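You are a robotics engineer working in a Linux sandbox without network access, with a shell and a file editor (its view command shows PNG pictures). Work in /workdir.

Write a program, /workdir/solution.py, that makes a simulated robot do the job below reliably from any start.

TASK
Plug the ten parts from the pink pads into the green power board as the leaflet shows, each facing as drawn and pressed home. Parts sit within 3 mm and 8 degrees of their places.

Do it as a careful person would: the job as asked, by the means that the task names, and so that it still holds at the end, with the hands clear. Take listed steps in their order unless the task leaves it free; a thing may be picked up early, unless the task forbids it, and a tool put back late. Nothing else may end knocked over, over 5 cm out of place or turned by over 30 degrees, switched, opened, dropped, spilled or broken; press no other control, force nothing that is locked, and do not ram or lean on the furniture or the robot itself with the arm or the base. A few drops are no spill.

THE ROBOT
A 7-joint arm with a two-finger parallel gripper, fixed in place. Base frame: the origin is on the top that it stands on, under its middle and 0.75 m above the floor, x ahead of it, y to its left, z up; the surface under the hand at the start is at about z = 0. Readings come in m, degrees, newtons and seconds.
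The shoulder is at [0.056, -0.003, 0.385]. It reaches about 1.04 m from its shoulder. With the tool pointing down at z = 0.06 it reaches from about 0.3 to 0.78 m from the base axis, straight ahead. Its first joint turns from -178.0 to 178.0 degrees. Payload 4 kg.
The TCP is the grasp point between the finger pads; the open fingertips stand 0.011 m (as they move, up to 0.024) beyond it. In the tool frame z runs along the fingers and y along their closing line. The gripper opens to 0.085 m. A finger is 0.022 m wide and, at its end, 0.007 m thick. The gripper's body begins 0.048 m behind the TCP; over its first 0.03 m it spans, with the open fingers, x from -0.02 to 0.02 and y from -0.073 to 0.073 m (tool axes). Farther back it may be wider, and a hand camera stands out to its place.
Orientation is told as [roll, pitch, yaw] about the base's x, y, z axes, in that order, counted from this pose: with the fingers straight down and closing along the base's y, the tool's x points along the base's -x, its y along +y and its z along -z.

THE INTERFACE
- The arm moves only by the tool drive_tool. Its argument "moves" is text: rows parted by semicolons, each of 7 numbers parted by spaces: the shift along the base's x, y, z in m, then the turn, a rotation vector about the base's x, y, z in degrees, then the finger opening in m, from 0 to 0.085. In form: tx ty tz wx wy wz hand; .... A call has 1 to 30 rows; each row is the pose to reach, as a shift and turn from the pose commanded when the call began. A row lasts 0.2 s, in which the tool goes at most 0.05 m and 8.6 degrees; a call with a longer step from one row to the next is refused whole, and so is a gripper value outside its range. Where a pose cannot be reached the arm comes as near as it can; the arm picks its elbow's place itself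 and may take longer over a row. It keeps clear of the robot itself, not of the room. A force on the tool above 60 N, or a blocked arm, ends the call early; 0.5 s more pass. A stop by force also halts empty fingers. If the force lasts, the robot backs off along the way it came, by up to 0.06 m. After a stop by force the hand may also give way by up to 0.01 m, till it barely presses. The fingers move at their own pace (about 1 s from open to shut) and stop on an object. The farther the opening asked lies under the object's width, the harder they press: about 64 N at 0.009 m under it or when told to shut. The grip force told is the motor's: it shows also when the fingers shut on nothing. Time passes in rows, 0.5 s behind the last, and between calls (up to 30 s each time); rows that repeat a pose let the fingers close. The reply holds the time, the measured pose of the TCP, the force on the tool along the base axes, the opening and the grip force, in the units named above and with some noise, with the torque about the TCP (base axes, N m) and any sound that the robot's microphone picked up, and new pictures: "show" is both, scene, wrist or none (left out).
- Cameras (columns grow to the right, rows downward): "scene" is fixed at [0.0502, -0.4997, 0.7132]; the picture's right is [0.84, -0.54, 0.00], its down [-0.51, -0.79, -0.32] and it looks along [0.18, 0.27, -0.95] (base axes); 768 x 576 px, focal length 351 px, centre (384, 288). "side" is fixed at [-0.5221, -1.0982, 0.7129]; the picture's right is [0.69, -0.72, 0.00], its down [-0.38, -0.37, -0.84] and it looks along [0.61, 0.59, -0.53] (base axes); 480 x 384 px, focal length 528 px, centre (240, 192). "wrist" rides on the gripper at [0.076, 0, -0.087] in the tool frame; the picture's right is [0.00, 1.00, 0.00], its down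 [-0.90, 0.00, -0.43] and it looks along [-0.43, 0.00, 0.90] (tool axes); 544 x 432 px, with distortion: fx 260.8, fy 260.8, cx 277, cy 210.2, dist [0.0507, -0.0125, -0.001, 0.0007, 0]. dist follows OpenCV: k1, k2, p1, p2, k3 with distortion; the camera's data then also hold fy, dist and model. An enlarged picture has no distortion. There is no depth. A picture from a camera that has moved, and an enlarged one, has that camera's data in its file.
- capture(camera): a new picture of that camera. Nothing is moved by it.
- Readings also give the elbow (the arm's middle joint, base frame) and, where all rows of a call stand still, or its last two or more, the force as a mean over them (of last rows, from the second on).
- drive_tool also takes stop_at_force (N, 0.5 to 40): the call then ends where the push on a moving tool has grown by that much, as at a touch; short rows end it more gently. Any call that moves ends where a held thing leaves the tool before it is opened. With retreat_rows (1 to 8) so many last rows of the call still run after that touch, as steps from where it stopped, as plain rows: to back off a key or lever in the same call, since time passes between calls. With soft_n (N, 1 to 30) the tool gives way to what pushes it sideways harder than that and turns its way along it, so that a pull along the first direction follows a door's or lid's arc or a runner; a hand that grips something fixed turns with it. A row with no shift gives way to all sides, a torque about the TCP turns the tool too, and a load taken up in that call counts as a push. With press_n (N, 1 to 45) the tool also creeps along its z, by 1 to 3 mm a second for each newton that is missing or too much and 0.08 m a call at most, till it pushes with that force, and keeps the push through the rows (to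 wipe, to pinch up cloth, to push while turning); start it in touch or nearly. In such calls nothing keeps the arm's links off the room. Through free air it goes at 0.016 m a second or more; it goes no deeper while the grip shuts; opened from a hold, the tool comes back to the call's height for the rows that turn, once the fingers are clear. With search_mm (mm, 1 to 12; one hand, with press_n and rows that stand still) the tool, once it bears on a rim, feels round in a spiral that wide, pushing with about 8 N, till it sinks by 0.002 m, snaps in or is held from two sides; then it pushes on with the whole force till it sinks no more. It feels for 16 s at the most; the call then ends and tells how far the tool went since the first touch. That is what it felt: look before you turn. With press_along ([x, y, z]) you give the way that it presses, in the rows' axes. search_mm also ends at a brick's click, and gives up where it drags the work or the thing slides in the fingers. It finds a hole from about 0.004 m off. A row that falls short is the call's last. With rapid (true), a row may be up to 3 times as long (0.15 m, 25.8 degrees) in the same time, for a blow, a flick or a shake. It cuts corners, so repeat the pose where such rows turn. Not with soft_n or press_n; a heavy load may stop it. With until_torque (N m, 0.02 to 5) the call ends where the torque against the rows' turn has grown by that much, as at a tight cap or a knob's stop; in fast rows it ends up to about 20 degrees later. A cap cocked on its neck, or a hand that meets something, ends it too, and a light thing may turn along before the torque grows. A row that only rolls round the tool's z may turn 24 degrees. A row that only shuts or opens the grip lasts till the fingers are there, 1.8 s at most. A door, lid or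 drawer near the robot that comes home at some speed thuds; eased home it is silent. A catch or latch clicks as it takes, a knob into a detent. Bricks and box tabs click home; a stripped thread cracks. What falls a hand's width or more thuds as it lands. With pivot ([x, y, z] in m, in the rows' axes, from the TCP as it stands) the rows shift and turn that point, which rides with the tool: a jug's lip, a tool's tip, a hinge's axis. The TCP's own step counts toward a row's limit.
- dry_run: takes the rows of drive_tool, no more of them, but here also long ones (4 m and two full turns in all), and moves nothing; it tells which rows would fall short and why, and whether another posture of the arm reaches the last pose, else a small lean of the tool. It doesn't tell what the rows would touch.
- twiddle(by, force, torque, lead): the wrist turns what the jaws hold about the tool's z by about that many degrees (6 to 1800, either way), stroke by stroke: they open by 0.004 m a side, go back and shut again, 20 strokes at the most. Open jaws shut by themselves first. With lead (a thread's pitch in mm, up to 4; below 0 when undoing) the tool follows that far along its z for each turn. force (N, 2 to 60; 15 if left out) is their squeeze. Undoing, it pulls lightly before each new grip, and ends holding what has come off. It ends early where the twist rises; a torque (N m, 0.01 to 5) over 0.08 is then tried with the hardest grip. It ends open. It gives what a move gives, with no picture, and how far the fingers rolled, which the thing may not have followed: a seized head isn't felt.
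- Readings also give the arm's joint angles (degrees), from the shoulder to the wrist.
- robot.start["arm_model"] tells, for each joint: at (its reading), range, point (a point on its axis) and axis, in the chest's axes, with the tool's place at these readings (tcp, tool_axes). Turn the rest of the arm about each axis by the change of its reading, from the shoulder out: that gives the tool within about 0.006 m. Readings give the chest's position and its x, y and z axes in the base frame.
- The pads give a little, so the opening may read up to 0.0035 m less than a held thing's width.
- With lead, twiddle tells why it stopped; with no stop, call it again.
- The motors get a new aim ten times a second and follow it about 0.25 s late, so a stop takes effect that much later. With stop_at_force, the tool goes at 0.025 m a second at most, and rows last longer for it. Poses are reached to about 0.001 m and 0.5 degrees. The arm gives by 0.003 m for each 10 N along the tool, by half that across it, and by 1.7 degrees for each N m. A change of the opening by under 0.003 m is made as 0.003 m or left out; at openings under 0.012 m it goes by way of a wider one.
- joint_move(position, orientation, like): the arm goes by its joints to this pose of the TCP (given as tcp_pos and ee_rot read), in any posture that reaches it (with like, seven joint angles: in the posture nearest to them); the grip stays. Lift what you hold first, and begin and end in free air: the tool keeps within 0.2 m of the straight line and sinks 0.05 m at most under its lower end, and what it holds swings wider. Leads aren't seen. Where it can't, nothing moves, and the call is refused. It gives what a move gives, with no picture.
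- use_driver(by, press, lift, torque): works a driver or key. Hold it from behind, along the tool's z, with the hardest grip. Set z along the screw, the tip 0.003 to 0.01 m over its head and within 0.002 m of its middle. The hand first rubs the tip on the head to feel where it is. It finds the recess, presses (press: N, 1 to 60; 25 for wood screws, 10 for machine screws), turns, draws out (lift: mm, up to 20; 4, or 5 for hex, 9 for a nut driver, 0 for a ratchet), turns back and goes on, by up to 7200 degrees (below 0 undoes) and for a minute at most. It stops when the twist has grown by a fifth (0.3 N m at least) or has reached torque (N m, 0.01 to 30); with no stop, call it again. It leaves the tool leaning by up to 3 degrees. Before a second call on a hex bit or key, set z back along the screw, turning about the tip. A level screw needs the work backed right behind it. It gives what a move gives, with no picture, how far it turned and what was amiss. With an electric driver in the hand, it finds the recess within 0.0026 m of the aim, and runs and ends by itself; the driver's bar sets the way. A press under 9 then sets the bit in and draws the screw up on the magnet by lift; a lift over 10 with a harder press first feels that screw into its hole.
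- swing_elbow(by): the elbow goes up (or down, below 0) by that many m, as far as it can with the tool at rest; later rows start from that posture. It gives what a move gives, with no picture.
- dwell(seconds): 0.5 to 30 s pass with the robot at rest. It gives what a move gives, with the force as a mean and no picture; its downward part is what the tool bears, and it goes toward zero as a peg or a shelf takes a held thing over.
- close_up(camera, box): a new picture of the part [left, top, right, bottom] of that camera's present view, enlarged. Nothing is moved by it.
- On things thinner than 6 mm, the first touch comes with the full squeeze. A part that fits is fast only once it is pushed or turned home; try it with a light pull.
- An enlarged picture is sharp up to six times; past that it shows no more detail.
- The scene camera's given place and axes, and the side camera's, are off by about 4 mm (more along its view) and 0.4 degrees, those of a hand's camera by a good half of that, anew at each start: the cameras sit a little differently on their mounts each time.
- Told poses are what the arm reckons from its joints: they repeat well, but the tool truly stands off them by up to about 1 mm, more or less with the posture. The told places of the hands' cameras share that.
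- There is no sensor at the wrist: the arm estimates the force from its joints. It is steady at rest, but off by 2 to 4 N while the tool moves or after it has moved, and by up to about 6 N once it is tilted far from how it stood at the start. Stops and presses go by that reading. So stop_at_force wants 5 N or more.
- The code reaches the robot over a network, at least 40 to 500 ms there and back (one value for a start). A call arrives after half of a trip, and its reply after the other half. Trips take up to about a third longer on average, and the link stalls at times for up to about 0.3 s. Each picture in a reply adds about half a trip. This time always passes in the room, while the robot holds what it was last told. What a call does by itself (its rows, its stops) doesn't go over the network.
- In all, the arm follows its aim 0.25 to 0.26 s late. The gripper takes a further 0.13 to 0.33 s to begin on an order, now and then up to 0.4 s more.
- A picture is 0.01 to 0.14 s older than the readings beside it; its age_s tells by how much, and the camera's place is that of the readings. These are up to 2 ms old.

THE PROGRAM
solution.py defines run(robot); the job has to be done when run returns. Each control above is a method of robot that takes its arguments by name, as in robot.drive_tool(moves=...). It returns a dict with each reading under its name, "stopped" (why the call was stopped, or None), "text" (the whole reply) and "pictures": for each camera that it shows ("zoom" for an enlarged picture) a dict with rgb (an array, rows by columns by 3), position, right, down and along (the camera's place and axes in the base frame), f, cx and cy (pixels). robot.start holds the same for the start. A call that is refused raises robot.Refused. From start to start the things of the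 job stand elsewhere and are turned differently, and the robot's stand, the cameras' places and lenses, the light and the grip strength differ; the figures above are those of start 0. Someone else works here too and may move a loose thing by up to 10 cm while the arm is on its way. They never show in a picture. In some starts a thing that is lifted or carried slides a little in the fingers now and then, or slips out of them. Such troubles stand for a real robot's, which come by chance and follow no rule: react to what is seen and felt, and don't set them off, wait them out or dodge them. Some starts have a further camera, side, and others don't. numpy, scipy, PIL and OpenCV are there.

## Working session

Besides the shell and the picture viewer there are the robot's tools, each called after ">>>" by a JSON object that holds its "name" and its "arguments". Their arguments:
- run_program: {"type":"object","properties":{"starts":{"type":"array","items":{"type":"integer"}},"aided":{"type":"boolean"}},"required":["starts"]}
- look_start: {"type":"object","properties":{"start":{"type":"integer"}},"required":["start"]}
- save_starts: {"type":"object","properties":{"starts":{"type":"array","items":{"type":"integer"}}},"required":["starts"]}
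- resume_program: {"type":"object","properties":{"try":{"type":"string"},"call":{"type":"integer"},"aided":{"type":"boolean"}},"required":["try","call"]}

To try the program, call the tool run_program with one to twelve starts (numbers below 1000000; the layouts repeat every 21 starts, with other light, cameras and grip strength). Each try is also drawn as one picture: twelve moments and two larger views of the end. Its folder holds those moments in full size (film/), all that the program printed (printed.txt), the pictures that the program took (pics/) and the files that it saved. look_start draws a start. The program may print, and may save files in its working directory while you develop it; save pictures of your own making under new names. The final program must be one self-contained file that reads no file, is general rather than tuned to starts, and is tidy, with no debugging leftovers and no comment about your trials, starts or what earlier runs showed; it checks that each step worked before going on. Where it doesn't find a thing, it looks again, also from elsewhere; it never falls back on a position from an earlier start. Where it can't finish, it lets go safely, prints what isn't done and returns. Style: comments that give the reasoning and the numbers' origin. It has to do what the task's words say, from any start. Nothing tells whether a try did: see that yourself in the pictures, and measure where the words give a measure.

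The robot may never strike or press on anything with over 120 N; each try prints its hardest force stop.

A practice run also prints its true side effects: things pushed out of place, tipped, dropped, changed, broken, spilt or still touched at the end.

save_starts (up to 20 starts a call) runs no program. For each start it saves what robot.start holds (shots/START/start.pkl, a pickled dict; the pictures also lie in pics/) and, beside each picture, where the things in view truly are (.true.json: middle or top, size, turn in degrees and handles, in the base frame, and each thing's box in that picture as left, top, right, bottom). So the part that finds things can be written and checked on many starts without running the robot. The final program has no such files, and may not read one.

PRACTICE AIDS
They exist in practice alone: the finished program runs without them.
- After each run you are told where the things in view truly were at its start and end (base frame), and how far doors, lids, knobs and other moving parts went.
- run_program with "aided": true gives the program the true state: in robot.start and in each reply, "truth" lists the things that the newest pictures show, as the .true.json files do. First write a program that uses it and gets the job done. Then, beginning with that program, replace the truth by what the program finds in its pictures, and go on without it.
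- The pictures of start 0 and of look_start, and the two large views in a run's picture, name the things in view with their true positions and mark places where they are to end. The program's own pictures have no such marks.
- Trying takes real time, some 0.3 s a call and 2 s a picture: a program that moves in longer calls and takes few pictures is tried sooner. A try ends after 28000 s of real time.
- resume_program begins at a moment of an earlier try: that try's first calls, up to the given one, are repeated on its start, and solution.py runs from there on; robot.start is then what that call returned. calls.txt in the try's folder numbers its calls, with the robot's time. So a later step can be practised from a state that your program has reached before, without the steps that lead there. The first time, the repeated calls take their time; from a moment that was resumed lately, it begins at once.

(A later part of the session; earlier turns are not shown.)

```bash
cd /workdir && cat src/g_plane.py src/h_bench.py
```

```text
# ----------------------------------------------------------------------------
# Finding the big things roughly, by their hue in pictures laid flat onto the bench
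# ----------------------------------------------------------------------------

def level_grid(middle, half, step, z):
    ticks = np.arange(-(half // step), half // step + 1) * float(step)
    return np.dstack([*np.meshgrid(middle[0] + ticks, middle[1] + ticks), np.full((len(ticks),) * 2, z)])


def hues(views, grid):
    """Maps from 0 to 1 of what is pink in any view, and of what is unlike wood and pads in all of them.

    Glare and the hand whiten or hide the wood, but in another place in each view.
    """
    pink, grey = np.zeros(grid.shape[:2], np.float32), np.full(grid.shape[:2], np.nan, np.float32)
    for view in views:
        pixels = view.project(grid)
        r, g, b = np.moveaxis(np.log(sample(cv2.GaussianBlur(view.rgb, (0, 0), 0.8), pixels) + np.float32(12)), -1, 0)
        # log(r / g) and log(b / g) are about 0.32 and 0.09 on the pads, 0.39 and -0.57 on the wood.
        pink = np.maximum(pink, np.clip(np.min([r - g - 0.12, 0.7 - r + g, b - g + 0.2], axis=0) / 0.1, 0, 1))
        grey = np.fmin(grey, np.where(view.inside(pixels), np.clip((0.22 - r + g) / 0.15, 0, 1), np.nan))
    return pink, np.nan_to_num(grey, nan=0.5)


def peaks(heat, apart, count):
    """Rows and columns of the highest points of a map, some cells apart."""
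    heat, found = heat.copy(), []
    for _ in range(count):
        row, column = np.unravel_index(heat.argmax(), heat.shape)
        found.append((row, column))
        cv2.circle(heat, (int(column), int(row)), int(apart), -1.0, -1)
    return found


def beyond(points, size):
    """How far points lie outside a rectangle about the origin (below 0: inside)."""
    return (np.abs(points[..., :2]) - np.divide(size, 2)).max(-1)


def rectangles(hue, grid, size, count):
    """Likely poses of a rectangle that has the hue while its rim of 16 mm has not, with scores up to 1."""
    step = grid[0, 1, 0] - grid[0, 0, 0]
    offsets = level_grid((0, 0), np.hypot(*size) / 2 + 24, step, 0)
    yaws, scores = np.arange(0, 180, np.degrees(2 * step / max(size))), []
    for yaw in yaws:
        out = beyond(offsets @ turn(EZ, yaw), size)
        inner, band, rim = (np.float32(part / part.sum()) for part in (out < 0, np.abs(out + 12) < 12, np.abs(out - 8) < 8))
        scores.append(cv2.filter2D(hue, -1, (inner + band) / 2 - rim, borderType=cv2.BORDER_REPLICATE))
    best, way = np.max(scores, axis=0), np.argmax(scores, axis=0)
    return [(pose(turn(EZ, yaws[way[cell]]), grid[cell] * [1, 1, 0]), best[cell])
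            for cell in peaks(best, 0.8 * min(size) / step, count)]


# ----------------------------------------------------------------------------
# What is where on the bench
# ----------------------------------------------------------------------------

BENCH = solids(((-2000, 2000), (-2000, 2000), (-50, 0)))
PLATFORM = solids(((-92, 115), (-140, 300), (0, 103)))  # that the arm stands on
STAND = (420, 185, 270)  # the space that the leaflet and its stand take
# The board with the space under its PCB, and its two capacitors.
BOARD_SOLIDS = np.concatenate([BOARD.solids, solids(
    (span(0, 200), span(0, 124), (-PCB_TOP, 0)), (span(-90, 8), span(0, 8), (0, 9)), (span(-30, 8), span(1, 8), (0, 9)))])
# Tools lie beside the row of pads and board, the taller the farther out: (distance, height).
CLUTTER = solids(*[((-1500, 1500), (side * out, side * 1500), (0, height)) for side in (1, -1)
                   for out, height in ((115, 32), (230, 95), (330, 200), (500, 1000))])
LEVEL = trust((100, 100, 0.5), (0.15, 0.15, 100))  # for things that stand flat on the bench


class Part:
    """One of the ten parts: its pose, if known, and whether it is home in its socket."""

    def __init__(self, socket):
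        self.socket, self.kind, self.name = socket, socket.kind, f"{socket.kind.name} ({socket.label})"
        self.T, self.home, self.snapped = None, False, False
        self.last = None  # where it was last seen or felt
        self.mistaken = []  # places where something only looked like it from afar


class Bench:
    def __init__(self, arm):
        self.arm, self.parts = arm, [Part(socket) for socket in SOCKETS]
        self.board, self.pads, self.row, self.balance = None, [], None, np.ones(3)
        # Until the leaflet is found, the hand stays above its height everywhere.
        self.clutter, self.stand = solids(), solids(((-2000, 2000), (-2000, 2000), (0, STAND[2])))
        self.calibrated = False
        self.doubt = False  # whether things may have been disturbed since the last survey

    def placed_parts(self, but):
        poses = ((p, self.board @ p.socket.home if p.home else p.T) for p in self.parts if p is not but)
        return [(part.kind, T) for part, T in poses if T is not None]

    def plugged(self, board):
        return [(part.kind.shape, board @ part.socket.home) for part in self.parts if part.home]

    def shapes(self, but=None):
        return ([(pad.shape, T) for pad, T in self.pads] + [(BOARD, self.board)] * (self.board is not None)
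                + [(kind.shape, T) for kind, T in self.placed_parts(but)])

    def things(self, but=None):
        """The solids of all that has been measured. What the fingers need not come near is grown by 1.5 mm."""
        shunned = np.concatenate([PLATFORM, self.stand] + [placed(T, kind.solids) for kind, T in self.placed_parts(but)])
        shunned[:, 4] += 1.5
        board = [] if self.board is None else [placed(self.board, BOARD_SOLIDS)]
        return np.concatenate([BENCH, shunned, *board] + [placed(T, pad.shape.solids) for pad, T in self.pads])

    def obstacles(self, but=None):
        return np.concatenate([self.things(but), self.clutter])

    def views(self, target, distance, width, count, but=None, load=solids(), views=()):
        """Add to the views, each from another side, until there are so many."""
        views = list(views)
        while len(views) < count:
            self.arm.face(target, distance, self.obstacles(), [v.T[:3, 3] for v in views], self.things(but), load)
            views.append(self.arm.look(target, width))
        return views

    def overviews(self, places, load=solids()):
        """Wide views from high above these places along the row, as far as the arm gets there."""
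        views = []
        for along in places:
            try:
                views += self.views(carry(self.row, (along, 0, 0)), 500, 1000, 1, load=load)
            except Slipped:
                raise
            except Mishap:
                continue
        return views

    def survey(self):
        """Find the leaflet, the board, the pads and the parts on and around them."""
        if self.row is None:
            self.find_row()
        # Looking down on both ends and on the middle of the row shows the leaflet wherever it is in the way.
        views = self.overviews((-300, -80, 80, 300))
        grid = level_grid(self.row[:3, 3], 800, 4, 3)
        pink, grey = hues(views, grid)
        pads = [T for T, score in rectangles(pink, grid, (152, 152), 2) if score > 0.4]
        grey[beyond(grid - PLATFORM[0, 3], 2 * PLATFORM[0, 4, :2] + 60) < 0] = 0
        stands = [T for T, score in rectangles(grey, grid, STAND[:2], 3) if score > 0.4
                  and min((np.linalg.norm(T[:2, 3] - pad[:2, 3]) for pad in pads), default=0) < 480]
        if len(pads) < 2 or not stands:
            raise Mishap("the pads and the leaflet are not all in sight")
        self.stand = placed(stands[0], solids((span(0, STAND[0] + 8), span(0, STAND[1] + 30), (0, STAND[2]))))
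        self.find_board(views)
        views = [self.views(T[:3, 3] + 10 * EZ, 300, 320, 2) for T in pads]
        before = [(part, part.T) for part in self.parts if not self.on_board(part)]
        self.pads = []
        for part, _ in before:
            part.T = None
        self.pads = [self.measure_pad(*found) for found in zip(pads, views)]
        self.spot(sum(views, []))
        for part, T in before:  # what lies farther off than these views show gets its close look later
            part.T = T if part.T is None else part.T
        self.doubt = False

    def on_board(self, part):
        return part.T is not None and beyond(carry(inv(self.board), part.T[:3, 3]), BOARD.size[:2]) < 0

    def move_board(self, T):
        """What lies on the board moves with it."""
        for part in self.parts:
            if self.on_board(part):
                part.T = T @ inv(self.board) @ part.T
        self.board = T

    def find_row(self):
        """Find the two pads roughly: with the cameras as they stand, then from other places."""
        robot, grid = self.arm.robot, level_grid((0, 0), 900, 6, PAD_TOP)
        views = [View(picture) for picture in robot.start["pictures"].values()]
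        start = heading(self.arm.T[:3, 3])
        for swing in (0, 35, -35, 70, -70, 105, -105, 140, -140):
            (a, _), (b, score) = rectangles(hues(views, grid)[0], grid, (155, 155), 2)
            if score > 0.5:
                self.row = pose(turn(EZ, heading(b[:3, 3] - a[:3, 3])), (a[:3, 3] + b[:3, 3]) / 2)
                self.clutter = placed(self.row, CLUTTER)
                return
            views += self.views(turn(EZ, start + swing) @ (450 * EX), 480, 1000, 1)
            views.append(View(robot.capture(camera="scene")["pictures"]["scene"]))
        raise Mishap("the pads are not in sight")

    def find_board(self, overviews, load=solids()):
        grid = level_grid(self.row[:3, 3], 360, 3, PCB_TOP - 4)
        candidates = rectangles(hues(overviews, grid)[1], grid, (212, 134), 4)
        for rough, _ in sorted(candidates, key=lambda c: np.linalg.norm(c[0][:3, 3] - self.row[:3, 3]) / 1000 - c[1]):
            rough = shift(PCB_TOP * EZ) @ rough
            views = self.views(rough[:3, 3], 270, 290, 2, load=load)
            starts = [rough @ pose(turn(EZ, half + yaw), (0, aside, 0))
                      for half in (0, 180) for yaw, aside in ((0, 0), (3, 0), (-3, 0), (0, 6), (0, -6))]
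            T, share = max((fit(BOARD, T, views[:1], (8, 5, 3, 1.5), (T, LEVEL / 25), self.plugged(T)) for T in starts),
                           key=lambda found: found[1])
            if share > 0.4:
                self.move_board(T)
                return self.measure_board(views)
        raise Mishap("the board is not in sight")

    def measure_board(self, views):
        """Fit the board; the first time also find how the camera sits, since all views must agree on it."""
        arm = self.arm
        if not self.calibrated:
            views = self.views(self.board[:3, 3], 260, 270, 5, views=views)
        seen = [inv(view.T) @ fit(BOARD, self.board, [view], (6, 4, 2.5, 1.2, 0.6), others=self.plugged(self.board))[0]
                for view in views]
        level = pose(turn(EZ, heading(self.board[:3, 0])), (*self.board[:2, 3], PCB_TOP))
        # A mount is off by about 2.5 mm and 0.25 degrees; one view is good to 0.3 mm and 0.17 degrees.
        loose = np.repeat([2.5, 0.004], 3) * (0.01 if self.calibrated else 1)

        def unknowns(x):
            return nudged(np.eye(4), x[:6]), nudged(level, np.r_[x[6:8], 0, 0, 0, x[8]])

        def errors(x):
            mount, board = unknowns(x)
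            return np.concatenate([x[:6] / loose] + [difference(view.T @ mount @ T, board) / np.repeat([0.3, 0.003], 3)
                                                     for view, T in zip(views, seen)])

        mount, self.board = unknowns(least_squares(errors, np.zeros(9), loss="soft_l1", f_scale=2).x)
        arm.camera, self.calibrated = arm.camera @ mount, True

    def measure_pad(self, rough, views):
        inner = carry(rough, level_grid((0, 0), 55, 3, PAD_TOP))
        self.balance = PINK / np.median([sample(view.rgb, view.project(inner)) for view in views], axis=(0, 1, 2))
        evidence = [Evidence(view, self.balance, rough[:3, 3], 0, self.shapes()) for view in views]
        options = []
        for pad, yaw in itertools.product(PADS, (0, 90, 180, 270)):
            T = rough @ pose(turn(EZ, yaw))
            T, share = fit(pad.shape, T, views, (10, 6, 3, 1.5), (T, LEVEL))
            # Empty seats tell by their edges which pad it is and how it lies, the others by the parts on them.
            ratings = [sum(e.rate(kind.shape, T @ seat) for e in evidence) for kind, seat in pad.seats]
            options.append((share + 0.15 * sum(max(right / (area + 20), 0) for right, area in ratings), pad, T))
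        return max(options, key=lambda option: option[0])[1:]

    def follow_pads(self, place):
        """Keep up with a pad near this place that has been nudged by some millimetres."""
        for index, (pad, T) in enumerate(self.pads):
            if np.linalg.norm(T[:2, 3] - place[:2]) < 130:
                others = [(kind.shape, where) for kind, where in self.placed_parts(None)]
                now, share = fit(pad.shape, T, [self.arm.look(place, 220)], (8, 4, 2, 1), (T, LEVEL * 10), others)
                if share > 0.4 and np.linalg.norm(carry(now @ inv(T), place) - place) > 1.5:
                    self.pads[index] = pad, now

    def seated(self, kind, near, within):
        """Starts for a fit: the part standing either way round in each of its seats near a point."""
        seats = [T @ seat for pad, T in self.pads for other, seat in pad.seats if other is kind]
        poses = [T @ pose(turn(EZ, yaw)) for T in seats for yaw in (0, 180) if np.linalg.norm(T[:2, 3] - near[:2]) < within]
        return [(T, (T, trust(0.8, 2))) for T in poses]

    def spot(self, views):
        """Look for all missing parts in wide views: in their seats, and wherever their colours gather."""
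        middles = [view.on_level(view.size / 2, 13) for view in views]
        grid = level_grid(np.mean(middles, axis=0), 200 + np.ptp(middles, axis=0).max() / 2, 2, 13)
        evidence = [Evidence(view, self.balance, middle, 0, self.shapes()) for view, middle in zip(views, middles)]
        for part in self.parts:
            if part.home or part.T is not None:
                continue
            kind, others = part.kind, self.shapes()
            heat = sum(e.heat(kind, grid) for e in evidence)
            places = [grid[cell] for cell in peaks(heat, kind.radius * 0.6, 5) if heat[cell] > 0.2 * heat.max()]
            trials = [(T[:3, 3], [(T, prior)]) for T, prior in self.seated(kind, grid[0, 0], np.inf)]
            candidates = []
            for place, starts in trials + [(place, None) for place in places]:
                near = [e for e in evidence if e.view.inside(e.view.project(place))]
                if not near or any(np.linalg.norm(place[:2] - other[:2]) < 20 for other in part.mistaken):
                    continue
                starts = starts or [(T, None) for T in guesses(kind, near, shift(place - kind.shape.middle), anyhow(7), 4)]
                found = likeliest(kind, near, starts, others, 2)
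                # This is a lenient test; the close look that follows is the strict one.
                if found.share > (0.2 if found.right > 40 else 0.45) and found.match > -0.1 and self.rests(kind, found.T):
                    candidates.append((0.5 * min(found.match, 0.6) + found.share, found.T))
                    if candidates[-1][0] > 0.9:
                        break
            if candidates:
                part.T = max(candidates, key=lambda candidate: candidate[0])[1]
                for e in evidence:
                    e.leave_out(kind.shape, part.T)

    def rests(self, kind, T):
        """Whether a part in this pose neither floats nor sinks into anything but a seat or a socket."""
        body = placed(T, kind.solids)
        things = self.things()
        return clearance(body, things)[0] < 3 and clearance(body[:-1], things)[0] > -4

    def inspect(self, part):
        """Measure a part from close by; tells whether it still is where it was last seen."""
        kind, rough, views = part.kind, part.T, []
        part.last, others = carry(rough, kind.shape.middle), self.shapes(part)
        for count in (2, 4):  # more views where glare or a neighbour leaves the first ones in doubt
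            views = self.views(part.last, 190, 3 * kind.radius, count, but=part, views=views)
            evidence = [Evidence(view, self.balance, part.last, kind.radius + 3, others) for view in views]
            starts = [(T, None) for T in [rough, *guesses(kind, evidence, rough, anyhow(4))]]
            found = likeliest(kind, evidence, starts + self.seated(kind, part.last, 12), others, 24)
            if not 0.35 < found.share < 0.65 and (found.share < 0.5 or found.match > 0.1):
                break
        part.T = found.T if found.share > 0.5 and found.share + found.match > 0.65 else None
        return part.T is not None

    def locate(self, part):
        """Make sure of a part's pose: where it was, else on the pads, where it was last, and all over the work place."""
        def found(views=()):
            for _ in range(3):
                if part.T is None and views:
                    self.spot(views)
                if part.T is None:
                    return False
                if self.inspect(part):
                    self.follow_pads(part.last)
                    return True
                part.mistaken.append(part.last)
            return False

        if not self.doubt and found():
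            return
        lookouts = [] if part.last is None else [part.last * [1, 1, 0]]
        lookouts += [carry(self.row, (along, aside, 0)) for aside in (0, 130, -130) for along in (0, 210, -210)]
        part.mistaken = []
        self.survey()
        if found():
            return
        for target in lookouts:
            try:
                if found(self.views(target + 10 * EZ, 300, 340, 2)):
                    return
            except Mishap:
                continue
        part.mistaken = []
        raise Lost(f"the {part.name} is nowhere in sight")

    def off_home(self, part, T):
        """For a pose of a part: where its pins' tips are from their home, its lean, and its turn from its facing."""
        S, tips = inv(self.board @ part.socket.home) @ T, -part.kind.plug_length * EZ
        return carry(S, tips) - tips, slant(S[:3, 2]), min(abs(heading((S @ R)[:3, 0])) for R in part.kind.turns)

    def shows_home(self, part, views):
        """Whether the views show the part within 2 mm and 5 degrees of its place; the task allows 3 and 8."""
        home = self.board @ part.socket.home
        T, share = fit(part.kind.shape, home, views, (2, 1.2, 0.6), (home, trust(0.3, 1.5)), self.shapes(part))
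        return share > 0.4 and np.linalg.norm((T - home)[:3, 3]) < 2 and angle(inv(home) @ T) < 5
```

```bash
cd /workdir && cat src/i_plan.py src/j_job.py
```

```text
# ----------------------------------------------------------------------------
# Choosing a grasp that suits both the place where a part is and the place where it goes
# ----------------------------------------------------------------------------

HOVER = 35.0  # the tool stops this far over a grasp, and looks, before it goes down
MARGIN = 0.7  # the least gap beside the fingers: about what the tool misses its place by
STEEPEST = 63.0  # degrees that the tool may lean before the gripper's body meets the bench


class Grasp:
    """The tool's pose G in the part's axes; bite is how deep the gripped faces lie inside the pads' outline."""

    def __init__(self, G, width, bite):
        self.G, self.width, self.bite, self.opening = G, width, bite, width + 8
        self.closing = max(width - 9, 0)  # the full squeeze
        self.solids = np.concatenate([hand(width)[:6], hand(self.opening)])


def way_out(tool):
    """The steepest way up that keeps the open fingers on both sides of the part."""
    return unit(EZ - tool[:3, 1] * tool[2, 1])


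def finger_places(kind, axis, block, R):
    """For a turn R of the tool about a block: the places for the TCP, with their bites and costs."""
    middle, half, width = block.mean(1), np.ptp(block, axis=1) / 2, np.ptp(block[axis])
    face = np.array(list(itertools.product(*[np.linspace(-h, h, 9) if k != axis else [0] for k, h in enumerate(half)])))
    x, _, z = (face @ R).T
    aside, depth = (grid.reshape(-1, 1) for grid in np.meshgrid(np.arange(-12, 13, 2), np.arange(z.min() + 2, z.max() + 6, 0.3)))
    inside = np.minimum(11 - np.abs(x - aside), depth - z)  # a pad is 22 mm wide
    bite, touched = inside.max(1), np.clip(inside, 0, 1)
    # A push that passes beside the touched patch turns the part in the fingers.
    beside = (middle + touched @ face / (touched.sum(1, keepdims=True) + 1e-9))[:, :2] * (np.arange(2) != axis)
    cost = 10 / np.clip(bite, 0.1, 6) + (beside ** 2).sum(1) / 16 + 0.6 * (1 - touched.mean(1)) + 0.02 * np.abs(aside[:, 0])
    places = middle + aside * R[:, 0] + (depth - fingertip(width)) * R[:, 2]
    free = clearance(placed(pose(R), hand(width + 2.4)), kind.solids, places) > MARGIN
    return [values[(bite >= 1.8) & free] for values in (places, bite, cost)]


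def hover_posture(bench, tool, near=None):
    """A posture over the tool's pose from which the arm can go straight down to it, or None."""
    joints = bench.arm.joints
    q = joints.posture(tool, near)
    if q is None or clearance(joints.bulk(q, solids()), bench.obstacles())[0] < 10:
        return None
    return joints.follow(q, shift(HOVER * way_out(tool)) @ tool)


def choose_grasp(bench, part, start, goals, give=0.0):
    """The best (cost, grasp, goal) for taking a part from the pose start to one of the goals, or None.

    give is how much lower than the goal the fingers may get when they push.
    """
    kind, things, families = part.kind, bench.things(part), []
    for (axis, block, cost), side, pitch, goal in itertools.product(kind.holds, (1, -1), range(0, 360, 5), goals):
        y = side * np.eye(3)[axis]
        z = turn(y, pitch) @ (EY if axis == 2 else EZ)
        R = np.array([np.cross(y, z), y, z]).T
        tools = [T @ pose(R, block.mean(1) - 20 * z) for T in (start, goal)]
        leans = np.array([slant(-tool[:3, 2]) for tool in tools])
        if leans.max() < STEEPEST:
            # The pins and the socket are seen best from about 30 degrees aside.
            glance = slant(tools[1][:3, :3] @ (CAMERA[:3, 3] - 24 * EZ))
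            cost += (leans ** 2).sum() / 45 ** 2 + ((glance - 30) / 45) ** 2
            families.append((cost + 0.5 * sum(bench.arm.joints.best(tool)[1] for tool in tools), axis, block, R, goal))
    best = None
    for base, axis, block, R, goal in sorted(families, key=lambda family: family[0]):
        if base + 10 / 6 > (1e3 if best is None else best[0]):
            break
        width = np.ptp(block[axis])
        places, bites, costs = finger_places(kind, axis, block, R)
        sweep = Grasp(None, width, 0).solids
        for T in (start, shift(-give * EZ) @ goal):
            if len(places):
                there, shifts = placed(T @ pose(R), sweep), places @ T[:3, :3].T
                gaps = np.minimum(clearance(there, things, shifts, 3), clearance(there[12:], bench.clutter, shifts, 3))
                costs = costs + 0.12 * (3 - gaps) ** 2
                places, bites, costs = (values[gaps > MARGIN] for values in (places, bites, costs))
        if len(places) and (best is None or base + costs.min() < best[0]):
            grasp = Grasp(pose(R, places[costs.argmin()]), width, bites[costs.argmin()])
            if all(clearance(placed(tool, sweep), things, np.outer(range(3, 36, 4), way_out(tool))).min() > MARGIN
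                   and hover_posture(bench, tool) is not None for tool in (start @ grasp.G, goal @ grasp.G)):
                best = base + costs.min(), grasp, goal
    return best


@functools.cache
def resting_poses(kind):
    """The ways in which a part lies steadily on a level top at the origin, the most upright first."""
    corners, found = kind.shape.corners, []
    for plane in np.unique(ConvexHull(corners).equations.round(5), axis=0):
        down = plane[:3]
        R = turn(np.cross(down, -EZ) + 1e-6 * EX, slant(-down))
        T = pose(R, -(R @ kind.body) * [1, 1, 0] - plane[3] * EZ)
        points = carry(T, corners)
        footing = ConvexHull(points[points[:, 2] < 0.05, :2], qhull_options="QJ")
        if -footing.equations[:, 2].max() > 0.25 * carry(T, kind.body)[2]:  # it takes a tilt of 14 degrees to tip it
            found.append(T)
    return sorted(found, key=lambda T: -T[2, 2])


def free_places(bench, part, rest):
    """Poses, on the pads between their seats, in which a part can be put down."""
    things = bench.things(part)
    for (x, y), (_, pad) in itertools.product(((0, 20), (-46, -52), (46, -52), (0, 50), (0, -12)), bench.pads):
        poses = [pad @ pose(turn(EZ, yaw), (x, y, PAD_TOP)) @ rest for yaw in range(0, 360, 45)]
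        yield from (T for T in poses if clearance(placed(shift(4 * EZ) @ T, part.kind.solids), things)[0] > 3.5)


def plan(bench, part):
    """A grasp for the part and where to take it: to its socket, else to where it is better to grasp."""
    def plugging(T):
        return choose_grasp(bench, part, T, [bench.board @ part.socket.home @ S for S in part.kind.turns], 1.2)

    direct = plugging(part.T)
    if direct is not None:
        return *direct[1:], True
    fallback = None
    for rest in resting_poses(part.kind):
        for place in itertools.islice(free_places(bench, part, rest), 32):
            first = choose_grasp(bench, part, part.T, [place])
            if first is not None:
                fallback = fallback or first
                if plugging(place) is not None:
                    return *first[1:], False
    if fallback is None:
        raise Mishap(f"the fingers find no room at the {part.name}")
    return *fallback[1:], False


# ----------------------------------------------------------------------------
# The job
# ----------------------------------------------------------------------------

TOUCH = 7.0  # N; the force reading is off by up to 4 N while the tool moves
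HARDEST = 48.0  # N; push fits take 45 at the most, and the robot stops by itself at 60
STIFFNESS = 2.5  # N for each mm that the tool is sent into something hard
ROUNDS = 8  # of looking and acting for one part, before the next has its turn


def along_axes(R, info):
    """An inverse covariance that is given in the axes R, in the outer axes."""
    both = np.kron(np.eye(2), R[:3, :3])
    return both @ info @ both.T


class Job:
    """held is the pose, in the tool's axes, of the part that the fingers have in the grasp."""

    def __init__(self, robot):
        self.arm = Arm(robot)
        self.bench = Bench(self.arm)
        self.part = self.grasp = self.held = None

    def load(self):
        return solids() if self.held is None else placed(self.held, self.part.kind.solids)

    def in_view(self):
        """The shapes that hide things from the hand camera: the fingers and what they hold."""
        fingers = Shape([box(*spans, "black") for spans in finger_spans(self.arm.gap)], pitch=10)
        return [(fingers, self.arm.T)] + ([] if self.held is None else [(self.part.kind.shape, self.arm.T @ self.held)])

    def hover(self, tool):
        q = hover_posture(self.bench, tool, self.arm.q)
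        if q is None:
            raise Mishap("the place is out of reach")
        self.arm.travel(q, self.bench.obstacles(), self.load())

    def lower(self, way, pace=1.0):
        """Move on slowly by that vector; tells whether nothing was touched."""
        return self.arm.glide(shift(way) @ self.arm.aim, pace, stop_at_force=TOUCH)

    def rise(self, way):
        """Start slowly, since pins may still be in their holes."""
        self.arm.glide(shift(10 * unit(way)) @ self.arm.T, 3)
        self.arm.glide(shift(way - 10 * unit(way)) @ self.arm.aim, 10)

    def let_go(self):
        self.part.T, self.held = self.arm.T @ self.held, None
        self.arm.grip(self.grasp.opening)
        self.rise(HOVER * way_out(self.arm.T))

    def pick(self, grasp):
        arm, part, kind = self.arm, self.part, self.part.kind
        arm.grip(grasp.opening)
        self.hover(part.T @ grasp.G)
        # A last look shows that the part is still there, and takes out this posture's own error.
        view = arm.look(carry(part.T, kind.shape.middle), 3 * kind.radius)
        T, share = fit(kind.shape, part.T, [view], (1.5, 1, 0.6), (part.T, trust((0.5, 0.5, 0.2), 1)),
                       self.bench.shapes(part) + self.in_view())
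        if share < 0.4:
            raise Mishap(f"the {part.name} is not where it was")
        tool, out = T @ grasp.G, way_out(T @ grasp.G)
        reached = arm.glide(shift(18 * out) @ tool, 5, stop_at_force=TOUCH)
        if reached:
            arm.settle(shift(18 * out) @ tool)
            reached = self.lower(-18 * out, 1.5) or (arm.T[:3, 3] - tool[:3, 3]) @ out < 1.2
        if not reached:
            self.rise(HOVER * out)
            raise Mishap(f"the fingers met something over the {part.name}")
        if not arm.stopped:
            arm.settle(tool)
        arm.grip(grasp.closing)
        # The fingers centre the part and square it to their faces; only the rest of their miss remains.
        miss = difference(inv(tool) @ arm.T, np.eye(4)) * [1, 0, 1, 0, 1, 0]
        self.grasp, self.held, part.T = grasp, inv(grasp.G @ nudged(np.eye(4), miss)), None
        if not self.holding():
            self.let_go()
            raise Mishap(f"the fingers did not close on the {part.name} as they should")
        self.draw_out()

    def draw_out(self):
        """Lift the part. Pins that lean in a seat or a socket jam there and take the light pad or board along."""
        arm, bench, T = self.arm, self.bench, self.arm.T @ self.held
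        holes = [(pad.shape, where, seat) for pad, where in bench.pads for _, seat in pad.seats]
        holes += [(BOARD, bench.board, socket.home) for socket in SOCKETS]
        shape, where, hole = min(holes, key=lambda h: np.linalg.norm((h[1] @ h[2] - T)[:3, 3]))
        if np.linalg.norm((where @ hole - T)[:3, 3]) > 6 or slant(T[:3, 2]) > 12:
            return self.rise((HOVER + 10) * EZ)
        pins, upright = carry(T, -3 * EZ), turn(np.cross(T[:3, 2], EZ), slant(T[:3, 2]))
        start, aside = arm.T, np.cross(where[:3, 3] - pins, EZ)
        for lean in (0, 2, -2, 4, -4):
            arm.glide(shift(pins) @ pose(turn(aside, lean) @ upright) @ shift(-pins) @ start, 2)
            arm.glide(shift(15 * EZ) @ arm.aim, 1.5)
            view = arm.look(pins, 220)
            now, _ = max((fit(shape, S, [view], (4, 2, 1), (S, trust(3, 3)), self.in_view())
                          for S in (where, shift(12 * EZ) @ where)), key=lambda found: found[1])
            if carry(now @ inv(where), pins)[2] - pins[2] < 5:
                return self.rise((HOVER - 5) * EZ)
        arm.glide(start, 2)
        self.let_go()
        raise Mishap(f"the {self.part.name} sticks where it is")

    def holding(self):
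        """The pads give by up to 3.5 mm."""
        return self.arm.squeeze > 5 and max(self.grasp.width - 3.8, 1) < self.arm.gap < self.grasp.width + 1.5

    def watch_part(self):
        """Measure how the part sits in the fingers now."""
        arm, kind = self.arm, self.part.kind
        if not self.holding():
            raise Slipped(f"the {self.part.name} is no longer in the fingers")
        T, fingers = arm.T @ self.held, self.in_view()[:1]
        middle = carry(T, kind.shape.middle)
        view = arm.look(middle, 3 * kind.radius + 10)
        evidence = [Evidence(view, self.bench.balance, middle, kind.radius + 5, fingers)]
        # Between flat pads a part can only slide in their plane and turn about their closing line.
        def tried(S, mm, degrees, more=0):
            return Sighting(kind, evidence, S, fingers, (S, along_axes(arm.T, trust((mm, 0.3, mm), (1, degrees, 1))) + more))

        def merit(found):
            step = difference(found.T @ shift(kind.body), T @ shift(kind.body))
            return found.share + 0.3 * found.match - 0.01 * np.linalg.norm(step[:3]) - 0.3 * np.linalg.norm(step[3:])

        x, y, z = arm.T[:3, :3].T
        slides = np.array([np.r_[3 * x, 0, 0, 0], np.r_[3 * z, 0, 0, 0], np.r_[0, 0, 0, 0.1 * y]])
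        starts = [shift(out * z + aside * x) @ T for out in (-2, 2, 4, 6) for aside in (-2, 0, 2)]
        slid = max((tried(S, 2, 6) for S in starts + guesses(kind, evidence, T, slides, 4)), key=merit)
        # One picture tells the distance to 1 mm only; unless the part has slid, the grasp tells it better.
        sight = np.r_[unit(T[:3, 3] - view.T[:3, 3]), 0, 0, 0]
        found = tried(T, 0.4, 2, np.outer(sight, sight) / 0.02 ** 2)
        if merit(slid) > merit(found) + 0.03:
            found = slid
        if found.share < 0.35:
            raise Unseen(f"the {self.part.name} does not show in the fingers as it should")
        self.held = inv(arm.T) @ found.T

    def watch_board(self):
        """Measure the board around the socket from where the hand is; it is loose and may have moved."""
        bench = self.bench
        view = self.arm.look(carry(bench.board, self.part.socket.home[:3, 3]), 190)
        level = pose(turn(EZ, heading(bench.board[:3, 0])), (*bench.board[:2, 3], PCB_TOP))
        others = self.in_view() + [(kind.shape, T) for kind, T in bench.placed_parts(None)]
        for reaches in ((2, 1.2, 0.6), (8, 5, 3, 1.5, 0.6)):
            T, share = fit(BOARD, level, [view], reaches, (level, LEVEL), others)
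            if share > 0.35:
                return bench.move_board(T)
        raise Moved("the board is not where it was")

    def height(self):
        """How far the held part is above home."""
        return self.bench.off_home(self.part, self.arm.T @ self.held)[0][2]

    def push(self, lowest, probing=False):
        """Push down in steps of 6 N until the part snaps in or the tool is at its lowest; tells the force.

        Pins that have found their holes give way by 1 mm for each 5 to 10 N, pins on the rim hardly at
        all; a probing push ends there, before the part turns in the fingers.
        """
        arm, force, touch = self.arm, 0, -np.inf
        arm.snapped = False
        while not (arm.snapped or force > HARDEST or arm.T[2, 3] < lowest):
            if not arm.glide(shift(-2.4 * EZ) @ arm.aim, 1.2):
                break
            force = STIFFNESS * (arm.T[2, 3] - arm.aim[2, 3])
            if force > 4:
                touch = max(touch, arm.T[2, 3])
            if probing and force > 20 and touch - arm.T[2, 3] < 1.1:
                force = 0
                break
        arm.glide(shift((arm.T[2, 3] - arm.aim[2, 3]) * EZ) @ arm.aim, 3)
        self.part.snapped = arm.snapped
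        return force

    def insert(self, facing):
        """Bring the held part's pins into the socket, push it home and let go."""
        arm, bench, part, length = self.arm, self.bench, self.part, self.part.kind.plug_length

        def tool(height=0.0):
            return shift(height * EZ) @ bench.board @ part.socket.home @ facing @ inv(self.held)

        self.watch_part()
        self.hover(tool())
        self.watch_board()
        self.watch_part()
        arm.glide(tool(length + 9), 6)
        # The holes catch pins that are up to 0.7 mm off. One camera tells least well how far things
        # are, so after a miss try nearer and farther first.
        for along, across in ((0, 0), (0, 0), (0.8, 0), (-0.8, 0), (0, 0.8), (0, -0.8), (1.6, 0), (-1.6, 0)):
            self.watch_board()
            self.watch_part()
            if clearance(placed(tool(), hand(self.grasp.width)), bench.things())[0] < 0:
                raise Mishap(f"the {part.name} has slid too far in the fingers")
            sight = unit((arm.T[:3, :3] @ (CAMERA[:3, 3] - 24 * EZ)) * [1, 1, 0])
            rim = shift(along * sight + across * np.cross(EZ, sight)) @ tool(length)
            arm.descend(rim, carry(self.held, -length * EZ), (7, 5.5, 4, 2.5))
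            force = self.push(tool(-3)[2, 3], probing=True)
            if not part.snapped:
                self.watch_part()
            # Half way in, it is more than the grip can push and is left to be pressed. If a light pull
            # does not free it, it is fast already.
            if (part.snapped or force > 25 and 1.5 < self.height() < length - 2
                    or not arm.glide(shift((length + 9 - self.height()) * EZ) @ arm.T, 2, stop_at_force=TOUCH + 3)):
                return self.let_go()
        raise Mishap(f"the pins of the {part.name} do not find the socket")

    def press(self):
        """Press a part that stands in its socket home with the closed fingertips."""
        arm, bench, part = self.arm, self.bench, self.part
        options = []
        for yaw in (90, 270, 0, 180):  # the seam between the fingers had better cross the part's long top edges
            R = turn(EZ, yaw) @ TOOL_DOWN
            G = part.socket.home @ pose(R, part.kind.crown + fingertip(0) * EZ)
            if clearance(placed(bench.board @ G, hand(0)), bench.things(part))[0] > MARGIN:
                options.append((arm.joints.best(bench.board @ G, arm.q)[1] + 2 * (yaw % 180 == 0), G))
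        if not options:
            raise Mishap(f"the fingers find no room on the {part.name}")
        G = min(options, key=lambda option: option[0])[1]
        # A part that leans has the pins of its high end on the rim; a drag towards its low end frees them.
        drag = 3 * unit(part.T[:3, 2] * [1, 1, 0]) * (slant(part.T[:3, 2]) > 3)
        arm.grip(0)
        self.hover(bench.board @ G)
        self.watch_board()
        arm.settle(shift(18 * EZ) @ bench.board @ G)
        self.lower(-18 * EZ)
        arm.glide(shift(drag - 2 * EZ) @ arm.aim, 1)
        self.push((bench.board @ G)[2, 3] - 3)
        self.rise(HOVER * EZ)

    def put_down(self, place):
        self.hover(place @ inv(self.held))
        with contextlib.suppress(Unseen):
            self.watch_part()
        self.arm.settle(shift(8 * EZ) @ place @ inv(self.held))
        self.lower(-12 * EZ)
        self.let_go()

    def set_aside(self):
        """Put the held part on a pad, in a way that it stays lying if the grasp allows."""
        bench, kind = self.bench, self.part.kind
        for rest in [*resting_poses(kind), shift(kind.plug_length * EZ)]:
            for place in free_places(bench, self.part, rest):
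                tool = place @ inv(self.held)
                if (slant(-tool[:3, 2]) < STEEPEST and clearance(placed(tool, self.grasp.solids), bench.obstacles())[0] > 0
                        and hover_posture(bench, tool) is not None):
                    return self.put_down(place)
        raise Mishap(f"there is no place for the {self.part.name}")

    def recover(self):
        """Free the hand and get it clear, whatever went wrong."""
        arm = self.arm
        arm.aim = arm.T
        for way in (self.set_aside, lambda: (self.lower(-arm.T[2, 3] * EZ, 5), self.let_go())):
            # Fingers that stand where they were sent have nothing between them.
            if self.held is not None and arm.gap > self.grasp.closing + 1:
                with contextlib.suppress(Mishap):
                    way()
        if self.held is not None:
            self.part.last, self.held = arm.T[:3, 3], None
        with contextlib.suppress(Mishap):
            if arm.T[2, 3] < 110:
                self.rise(HOVER * way_out(arm.T))

    def carry_in(self):
        """Take the part from where it is seen to its socket, or to where it is better to grasp."""
        bench, part = self.bench, self.part
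        grasp, goal, direct = plan(bench, part)
        facing = inv(bench.board @ part.socket.home) @ goal
        self.pick(grasp)
        if not direct:
            return self.put_down(goal)
        try:
            self.insert(facing)
        except Moved:
            self.rise(HOVER * EZ)
            bench.find_board(bench.overviews((-80, 80), self.load()), self.load())
            self.insert(facing)

    def plug_in(self, part):
        """Work on a part until it is home. Each round begins by looking where it is and how it lies."""
        bench, self.part, presses = self.bench, part, 0
        for _ in range(ROUNDS):
            try:
                bench.locate(part)
                tips, lean, twist = bench.off_home(part, part.T)
                if np.linalg.norm(tips) < 1.5 and lean < 5 and twist < 5 and (part.snapped or presses):
                    part.home = True
                    return
                if np.linalg.norm(tips[:2]) < 2.5 and tips[2] < part.kind.plug_length + 3 and lean < 25 and twist < 10 and presses < 2:
                    presses += 1
                    self.press()
                else:
                    presses, part.snapped = 0, False
                    self.carry_in()
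                if part.snapped:
                    self.watch_board()
                    part.home = bench.shows_home(part, [self.arm.look(part.T[:3, 3], 4 * part.kind.radius)])
                    if part.home:
                        return
            except Lost as mishap:
                return print(mishap)
            except Mishap as mishap:
                print(f"{mishap}; looking again")
                self.recover()
                bench.doubt = True

    def check(self):
        """Look the whole board over from two sides; a part that does not show at home is open again."""
        bench = self.bench
        bench.find_board(bench.overviews((-80, 80)))
        views = bench.views(bench.board[:3, 3], 230, 240, 2)
        for part in bench.parts:
            if part.home and not bench.shows_home(part, views):
                part.T, part.home = bench.board @ part.socket.home, False

    def work(self):
        bench = self.bench
        for attempt in range(3):
            try:
                bench.survey()
                break
            except Mishap as mishap:
                print(f"{mishap}; looking again")
                bench.row = None
        else:
            return
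        for _ in range(3):
            for part in bench.parts:
                if not part.home:
                    self.plug_in(part)
            with contextlib.suppress(Mishap):
                self.check()
            if all(part.home for part in bench.parts):
                return


def run(robot):
    job = Job(robot)
    try:
        job.work()
    finally:
        job.recover()
    missing = [part.name for part in job.bench.parts if not part.home]
    print("Not plugged in: " + ", ".join(missing) if missing else "All ten parts are plugged in.")
```

```bash
cd /workdir && cat dev/hook.py dev/r1.py dev/res.py dev/ex9.py dev/v.py dev/lib.py; ls runs | tail -20
```

```text
import pickle,time,traceback
LOG=[]; PICS=[]
def say(*a):
    LOG.append('[%d] '%CALLS[0]+' '.join(str(x) for x in a))
CALLS=[0]
def r(v,n=1): return str(np.round(v,n).tolist()).replace(' ','')
class Spy:
    def __init__(s,robot): s._r=robot
    def __getattr__(s,k):
        v=getattr(s._r,k)
        if k in('start','Refused'): return v
        def call(**kw):
            try: out=v(**kw)
            except s._r.Refused as e:
                say('REFUSED',k,e); raise
            CALLS[0]+=1; return out
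        return call
def _wrap(cls,name,after):
    f=getattr(cls,name)
    def g(self,*a,**k):
        try: out=f(self,*a,**k)
        except Mishap as e:
            say('!!',name,type(e).__name__,e); raise
        after(self,out,*a,**k); return out
    setattr(cls,name,g)
_fit=fit; LAST=[]
def fit(*a,**k):
    o=_fit(*a,**k); LAST[:]=[o]; return o
_lk=likeliest; LL=[]
def likeliest(*a,**k):
    o=_lk(*a,**k); LL[:]=[o]; return o
_plan=plan
def plan(b,p):
    g,goal,direct=o=_plan(b,p); a,c=p.T@g.G,goal@g.G
    say('PLAN %s at %s tilt%.0f %s w%.1f bite%.1f ax%d lean %.0f/%.0f cam%s tip %s'%(p.name,r(p.T[:3,3]),slant(p.T[:3,2]),'dir' if direct else 'TWO',g.width,g.bite,np.abs(g.G[:3,1]).argmax(),slant(-a[:3,2]),slant(-c[:3,2]),'up' if c[2,0]>0 else 'dn',r(carry(g.G,fingertip(g.width)*EZ))))
    return o
def keep(tag,items):
    v=PICS[-1]; v['tag']=tag; v['items']=items
def _look(s,v,t,w):
    PICS.append(dict(jpg=cv2.imencode('.jpg',v.rgb,[1,95])[1],f=v.f,c=v.centre,T=v.T,tool=s.T,gap=s.gap,call=CALLS[0],tag='',items=[]))
_wrap(Arm,'look',_look)
def _glide(s,o,T,*a,**k):
    j=CUR[0]
    if j is not None:
        if j.held is not None: t=j.bench.off_home(j.part,s.T@j.held)[0]
        else: t=carry(inv(j.bench.board@j.part.socket.home),carry(s.T,fingertip(0)*EZ))-j.part.kind.crown
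        CURVE.append(('(%.1f,%.1f)'%tuple(t[:2]) if len(CURVE)==0 or s.snapped else '')+'%.1f@%.0f'%(t[2],2.5*(s.T[2,3]-T[2,3]))+('STOP' if s.stopped else '')); return
    if k or (a and a[0]<2): say('   glide z%.1f aim%.1f'%(s.T[2,3],T[2,3]),'xy',r(s.T[:2,3]-T[:2,3]),'F',r(s.force,0),'gap%.1f'%s.gap,'SNAP'*s.snapped,(s.stopped or '')[:12])
_wrap(Arm,'glide',_glide)
_wrap(Arm,'grip',lambda s,o,w: say('   grip %.1f -> %.1f %.0fN F'%(w,s.gap,s.squeeze),r(s.force)))
_wrap(Arm,'travel',lambda *a,**k: None)
def _ins(s,o,p):
    f=LL[0]; say('inspect',p.name,o,'%.2f/%.2f'%(f.match,f.share),r(f.T[:3,3]))
    for v in PICS[-4:]:
        if not v['tag']: v['tag']='insp'; v['items']=[(p.kind.name,f.T)]
_wrap(Bench,'inspect',_ins)
_wrap(Bench,'spot',lambda s,o,v: say('spot missing',[p.name for p in s.parts if p.T is None and not p.home]))
_wrap(Bench,'find_board',lambda s,o,*a,**k: say('board',r(s.board[:3,3]),r(heading(s.board[:3,0]))))
def _wp(s,o):
    d=difference(s.held,inv(s.grasp.G)); T=s.arm.T@s.held; sh=_fit(s.part.kind.shape,T,[View(dict(rgb=cv2.imdecode(PICS[-1]['jpg'],1),f=PICS[-1]['f'],cx=PICS[-1]['c'][0]+.5,cy=PICS[-1]['c'][1]+.5,right=EX,down=EY,along=EZ,position=EX),PICS[-1]['T'])],(.6,),(T,trust(.01,.01)),s.in_view()[:1])[1]
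    say('  held',r(d[:3]),r(np.degrees(d[3:])),'%.2f'%sh,'grip %.1f %.0fN'%(s.arm.gap,s.arm.squeeze)); keep('held',[(s.part.kind.name,T)]); PICS[-1]['G']=s.grasp.G
_wrap(Job,'watch_part',_wp)
PB=[None]
def _wb(s,o):
    T=s.bench.board; h=s.part.socket.home[:3,3]; say('  board',r(carry(T,h)-carry(T if PB[0] is None else PB[0],h)),'%.2f'%LAST[0][1]); PB[0]=T; keep('board',[('board',T)])
_wrap(Job,'watch_board',_wb)
_lower=Job.lower
def lower(s,*a,**k):
    o=_lower(s,*a,**k)
    return o
Job.lower=lower
CURVE=[]
_push=Job.push
def push(s,low,**k):
    CURVE[:]=[]; CUR[0]=s; o=_push(s,low,**k); CUR[0]=None
    say('  PUSH',s.part.name,' '.join(CURVE[:-1]),'SNAP' if s.arm.snapped else 'no %.0f'%o); return o
Job.push=push
CUR=[None]
_wrap(Job,'watch_board',lambda s,o: None)
_wrap(Bench,'shows_home',lambda s,o,p,v: (say('  shows_home',p.name,o,'%.2f'%LAST[0][1],r(difference(inv(s.board@p.socket.home)@LAST[0][0],np.eye(4))*[1,1,1,57,57,57])),keep('home',[(p.kind.name,LAST[0][0])])))
_wrap(Bench,'follow_pads',lambda s,o,p: say('  pad %.2f'%LAST[0][1],r(min((LAST[0][0][:3,3]-T[:3,3] for _,T in s.pads),key=np.linalg.norm))))
_wrap(Job,'recover',lambda s,o: say('recovered'))
for n in('pick','draw_out','insert','press','put_down'): _wrap(Job,n,lambda s,o,*a,n=n: say(n,'done'))
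def dump(job):
    open('log.txt','w').write('\n'.join(LOG)+'\n'); b=job.bench
    pickle.dump(dict(P=PICS,row=b.row,board=b.board,pads=[(PADS.index(p),T) for p,T in b.pads],stand=b.stand,parts=[(p.T,p.home) for p in b.parts],cam=job.arm.camera,bal=b.balance),open('log.pkl','wb'))
_run=run
def run(robot):
    t=time.time(); jobs=[]; init=Job.__init__
    def keepjob(s,rb): init(s,rb); jobs.append(s)
    Job.__init__=keepjob
    try: _run(Spy(robot))
    except Exception: print(traceback.format_exc()[-600:])
    dump(jobs[0]); print([int(p.home) for p in jobs[0].bench.parts],round(time.time()-t),'s real')
def resumed(robot,s,opening):
    st=pickle.load(open(f'/workdir/shots/{s}/start.pkl','rb'))
    class R: pass
    rr=R(); rr.start=st; arm=Arm(rr); arm.robot=robot; arm.note(robot.start); arm.aim=arm.T; arm.opening=opening
    return arm
def resumed_job(robot,run,opening):
    s=int(run.split('start')[1]); D=pickle.load(open(f'/workdir/runs/{run}/log.pkl','rb'))
    job=Job.__new__(Job); job.arm=arm=resumed(Spy(robot),s%21,opening); arm.camera=D['cam']; job.bench=b=Bench(arm); job.part=job.grasp=job.held=None
    b.board=D['board']; b.pads=[(PADS[i],T) for i,T in D['pads']]; b.stand=D['stand']; b.row=D['row']; b.balance=D['bal']; b.clutter=placed(b.row,CLUTTER); b.calibrated=True
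    for p,(T,h) in zip(b.parts,D['parts']): p.T,p.home=T,h
    PB[0]=b.board
    return job
def tru(rep,name):
    return [(r(np.array(x['centre'])*1e3,0),x.get('yaw'),x.get('tilt')) for x in rep.get('truth',[]) if x['name'].startswith(name)]
def run(robot):
    job=resumed_job(robot,'023_start2',36.7); b=job.bench; arm=job.arm
    D=pickle.load(open('/workdir/runs/023_start2/log.pkl','rb'))
    p=job.part=b.parts[0]
    for q in b.parts[1:]: q.home=False; q.T=None
    v=[v for v in D['P'] if v['call']==64][0]; job.held=inv(v['tool'])@v['items'][0][1]; job.grasp=Grasp(v['G'],45.7,5)
    b.board=[v for v in D['P'] if v['call']==63][0]['items'][0][1]
    H=b.board@p.socket.home; c=carry(H,p.kind.shape.middle); PB[0]=b.board
    def show(tag):
        rep=robot.capture(camera='wrist'); print(tag,r(carry(inv(H)@arm.T@job.held,-6*EZ)),r(arm.force@H[:3,:3],0),arm.snapped,tru(rep,'contr'),tru(rep,'power'))
    a0=arm.aim; show('over')
    for dx,dy,n in ((1.2,0,12),(1.2,0.7,12),(-2.5,-1,12),(0.6,0,35)):
        arm.glide(shift(H[:3,:3]@[dx,dy,0])@a0); print('--',dx,dy)
        arm.glide(shift(-3*EZ)@arm.aim,1.2); show('in')
        rep=robot.drive_tool(moves='0 0 0 0 0 0 0.0367',press_n=n,press_along=[0,0,-1],search_mm=3); arm.note(rep); print(rep['time'],rep['stopped'],[l for l in rep['text'].splitlines() if l.split(':')[0] not in rep]); show('after')
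        if arm.snapped: return
        arm.aim=arm.T
        arm.glide(shift((a0[2,3]-arm.aim[2,3])*EZ)@arm.aim,3); arm.aim=arm.T; arm.glide(a0)
# v.py run call... : show pictures (with overlay) taken at these calls; call suffix r = raw
exec(open('/workdir/dev/data.py').read())
K={k.name:k.shape for k in KIND.values()}; K['board']=BOARD
def view_of(p): return View(dict(rgb=cv2.imdecode(p['jpg'],1),f=p['f'],cx=p['c'][0]+.5,cy=p['c'][1]+.5,right=EX,down=EY,along=EZ,position=EX),p['T'])
if __name__=='__main__':
    d=glob.glob('/workdir/runs/%s*'%sys.argv[1])[0]; D=pickle.load(open(d+'/log.pkl','rb')); ims=[]
    for a in sys.argv[2:]:
        c=int(a.rstrip('r')); p=min(D['P'],key=lambda p:abs(p['call']-c)); v=view_of(p); im=v.rgb.copy()
        if not a.endswith('r'):
            for n,T in p['items']: draw(v,K[n],T,img=im)
        ims.append(im)
    mont(ims,'pics/m1.png',2 if len(ims)<5 else 3)
import pickle,glob,json,sys,os,time
for _f in sorted(glob.glob('/workdir/src/[a-y]_*.py')): exec(compile(open(_f).read(),_f,'exec'))
exec(open('/workdir/dev/mont.py').read())
np.set_printoptions(precision=2,suppress=True,linewidth=170)
def draw(view,shape,T,others=(),img=None,blur=.2):
    im=view.rgb.copy() if img is None else img
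    m=Matches(shape,T,view,.6,others)
    if not len(m.points): return im
    g,w,met=m.gaps(T,blur)
    for p,k in zip(m.pixels,met):
        cv2.circle(im,(int(p[0]*16+.5),int(p[1]*16+.5)),18,(0,255,255) if k>.4 else (255,60,0),-1,cv2.LINE_AA,4)
    return im
def crop(im,view,T,shape,half=170):
    c=view.project(carry(T,shape.middle)).astype(int); im=cv2.copyMakeBorder(im,600,600,600,600,0); c=np.clip(c,-300,800)+600
    return im[c[1]-half:c[1]+half,c[0]-half:c[0]+half]
def calibrate(make,P,groups,free,reaches=(1.5,1,.6,.5,.4),pri=.02,verbose=True,pitch=1.):
    """groups: list of dict(T=object pose, views=[View], others=..). Each view gets own small pose offset."""
    P=dict(P)
    for reach in reaches:
        S=Shape(make(P),pitch); dS=[]
        for k in free:
            for e in (1e-3,-1e-3):
                Q=dict(P); Q[k]+=e; s=Shape(make(Q),pitch)
                if len(s.core)==len(S.core): break
            dS.append((s,e))
        n=len(free); nv=sum(len(g['views']) for g in groups); N=n+6*len(groups)+6*nv
        ms=[];iv=0
        for gi,g in enumerate(groups):
            g.setdefault('d',[np.zeros(6) for v in g['views']])
            for vi,v in enumerate(g['views']):
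                T=nudged(g['T'],g['d'][vi]); m=Matches(S,T,v,reach,g.get('others',lambda v:())(v)); eye=carry(inv(T),v.T[:3,3])
                D=np.stack([(s.edges(eye)[0][m.index]-m.points)/e for s,e in dS],2) if n else np.zeros((len(m.points),3,0))
                ms.append((gi,vi,iv,m,D)); iv+=1
        for blur in reach*np.array([.5,.4,.3,.25,.2]):
            H=np.eye(N)*1e-3; b=np.zeros(N); H[:n,:n]+=np.eye(n)*pri*100
            for gi,vi,iv,m,D in ms:
                g=groups[gi]; T=nudged(g['T'],g['d'][vi])
                i1=n+6*gi; i2=n+6*len(groups)+6*iv
                W=1/np.array(g.get('sd',[.4]*3+[.002]*3))**2
                H[i2:i2+6,i2:i2+6]+=np.diag(W); b[i2:i2+6]-=W*g['d'][vi]
                if not len(m.points): continue
                gap,w,_=m.gaps(T,blur); J=m.slopes(T); Jp=np.einsum('ni,nik->nk',J[:,:3]@T[:3,:3],D)
                idx=np.r_[np.arange(n),i1+np.arange(6),i2+np.arange(6)]; JJ=np.c_[Jp,J,J]
                H[np.ix_(idx,idx)]+=JJ.T*w@JJ/.04; b[idx]+=JJ.T@(w*gap)/.04
            x=np.linalg.solve(H,b)
            for i,k in enumerate(free): P[k]+=x[i]
            for gi,g in enumerate(groups): g['T']=nudged(g['T'],x[n+6*gi:n+6*gi+6])
            for gi,vi,iv,m,D in ms:
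                groups[gi]['d'][vi]=groups[gi]['d'][vi]+x[n+6*len(groups)+6*iv:][:6]; m.points=m.points+D@x[:n]
    sd=np.sqrt(np.diag(np.linalg.inv(H)))[:n]
    if verbose: print(' '.join('%s=%.2f(%d)'%(k,P[k],s*100) for k,s in zip(free,sd)))
    return P
013_start8
014_start18
014_start6
014_start7
015_start0
016_start0
017_start0
018_start0
019_start0
020_start0
021_start0
022_start0
023_start2
024_start2
025_start2
026_start2
027_start2
028_start2
029_start2
030_start2
```

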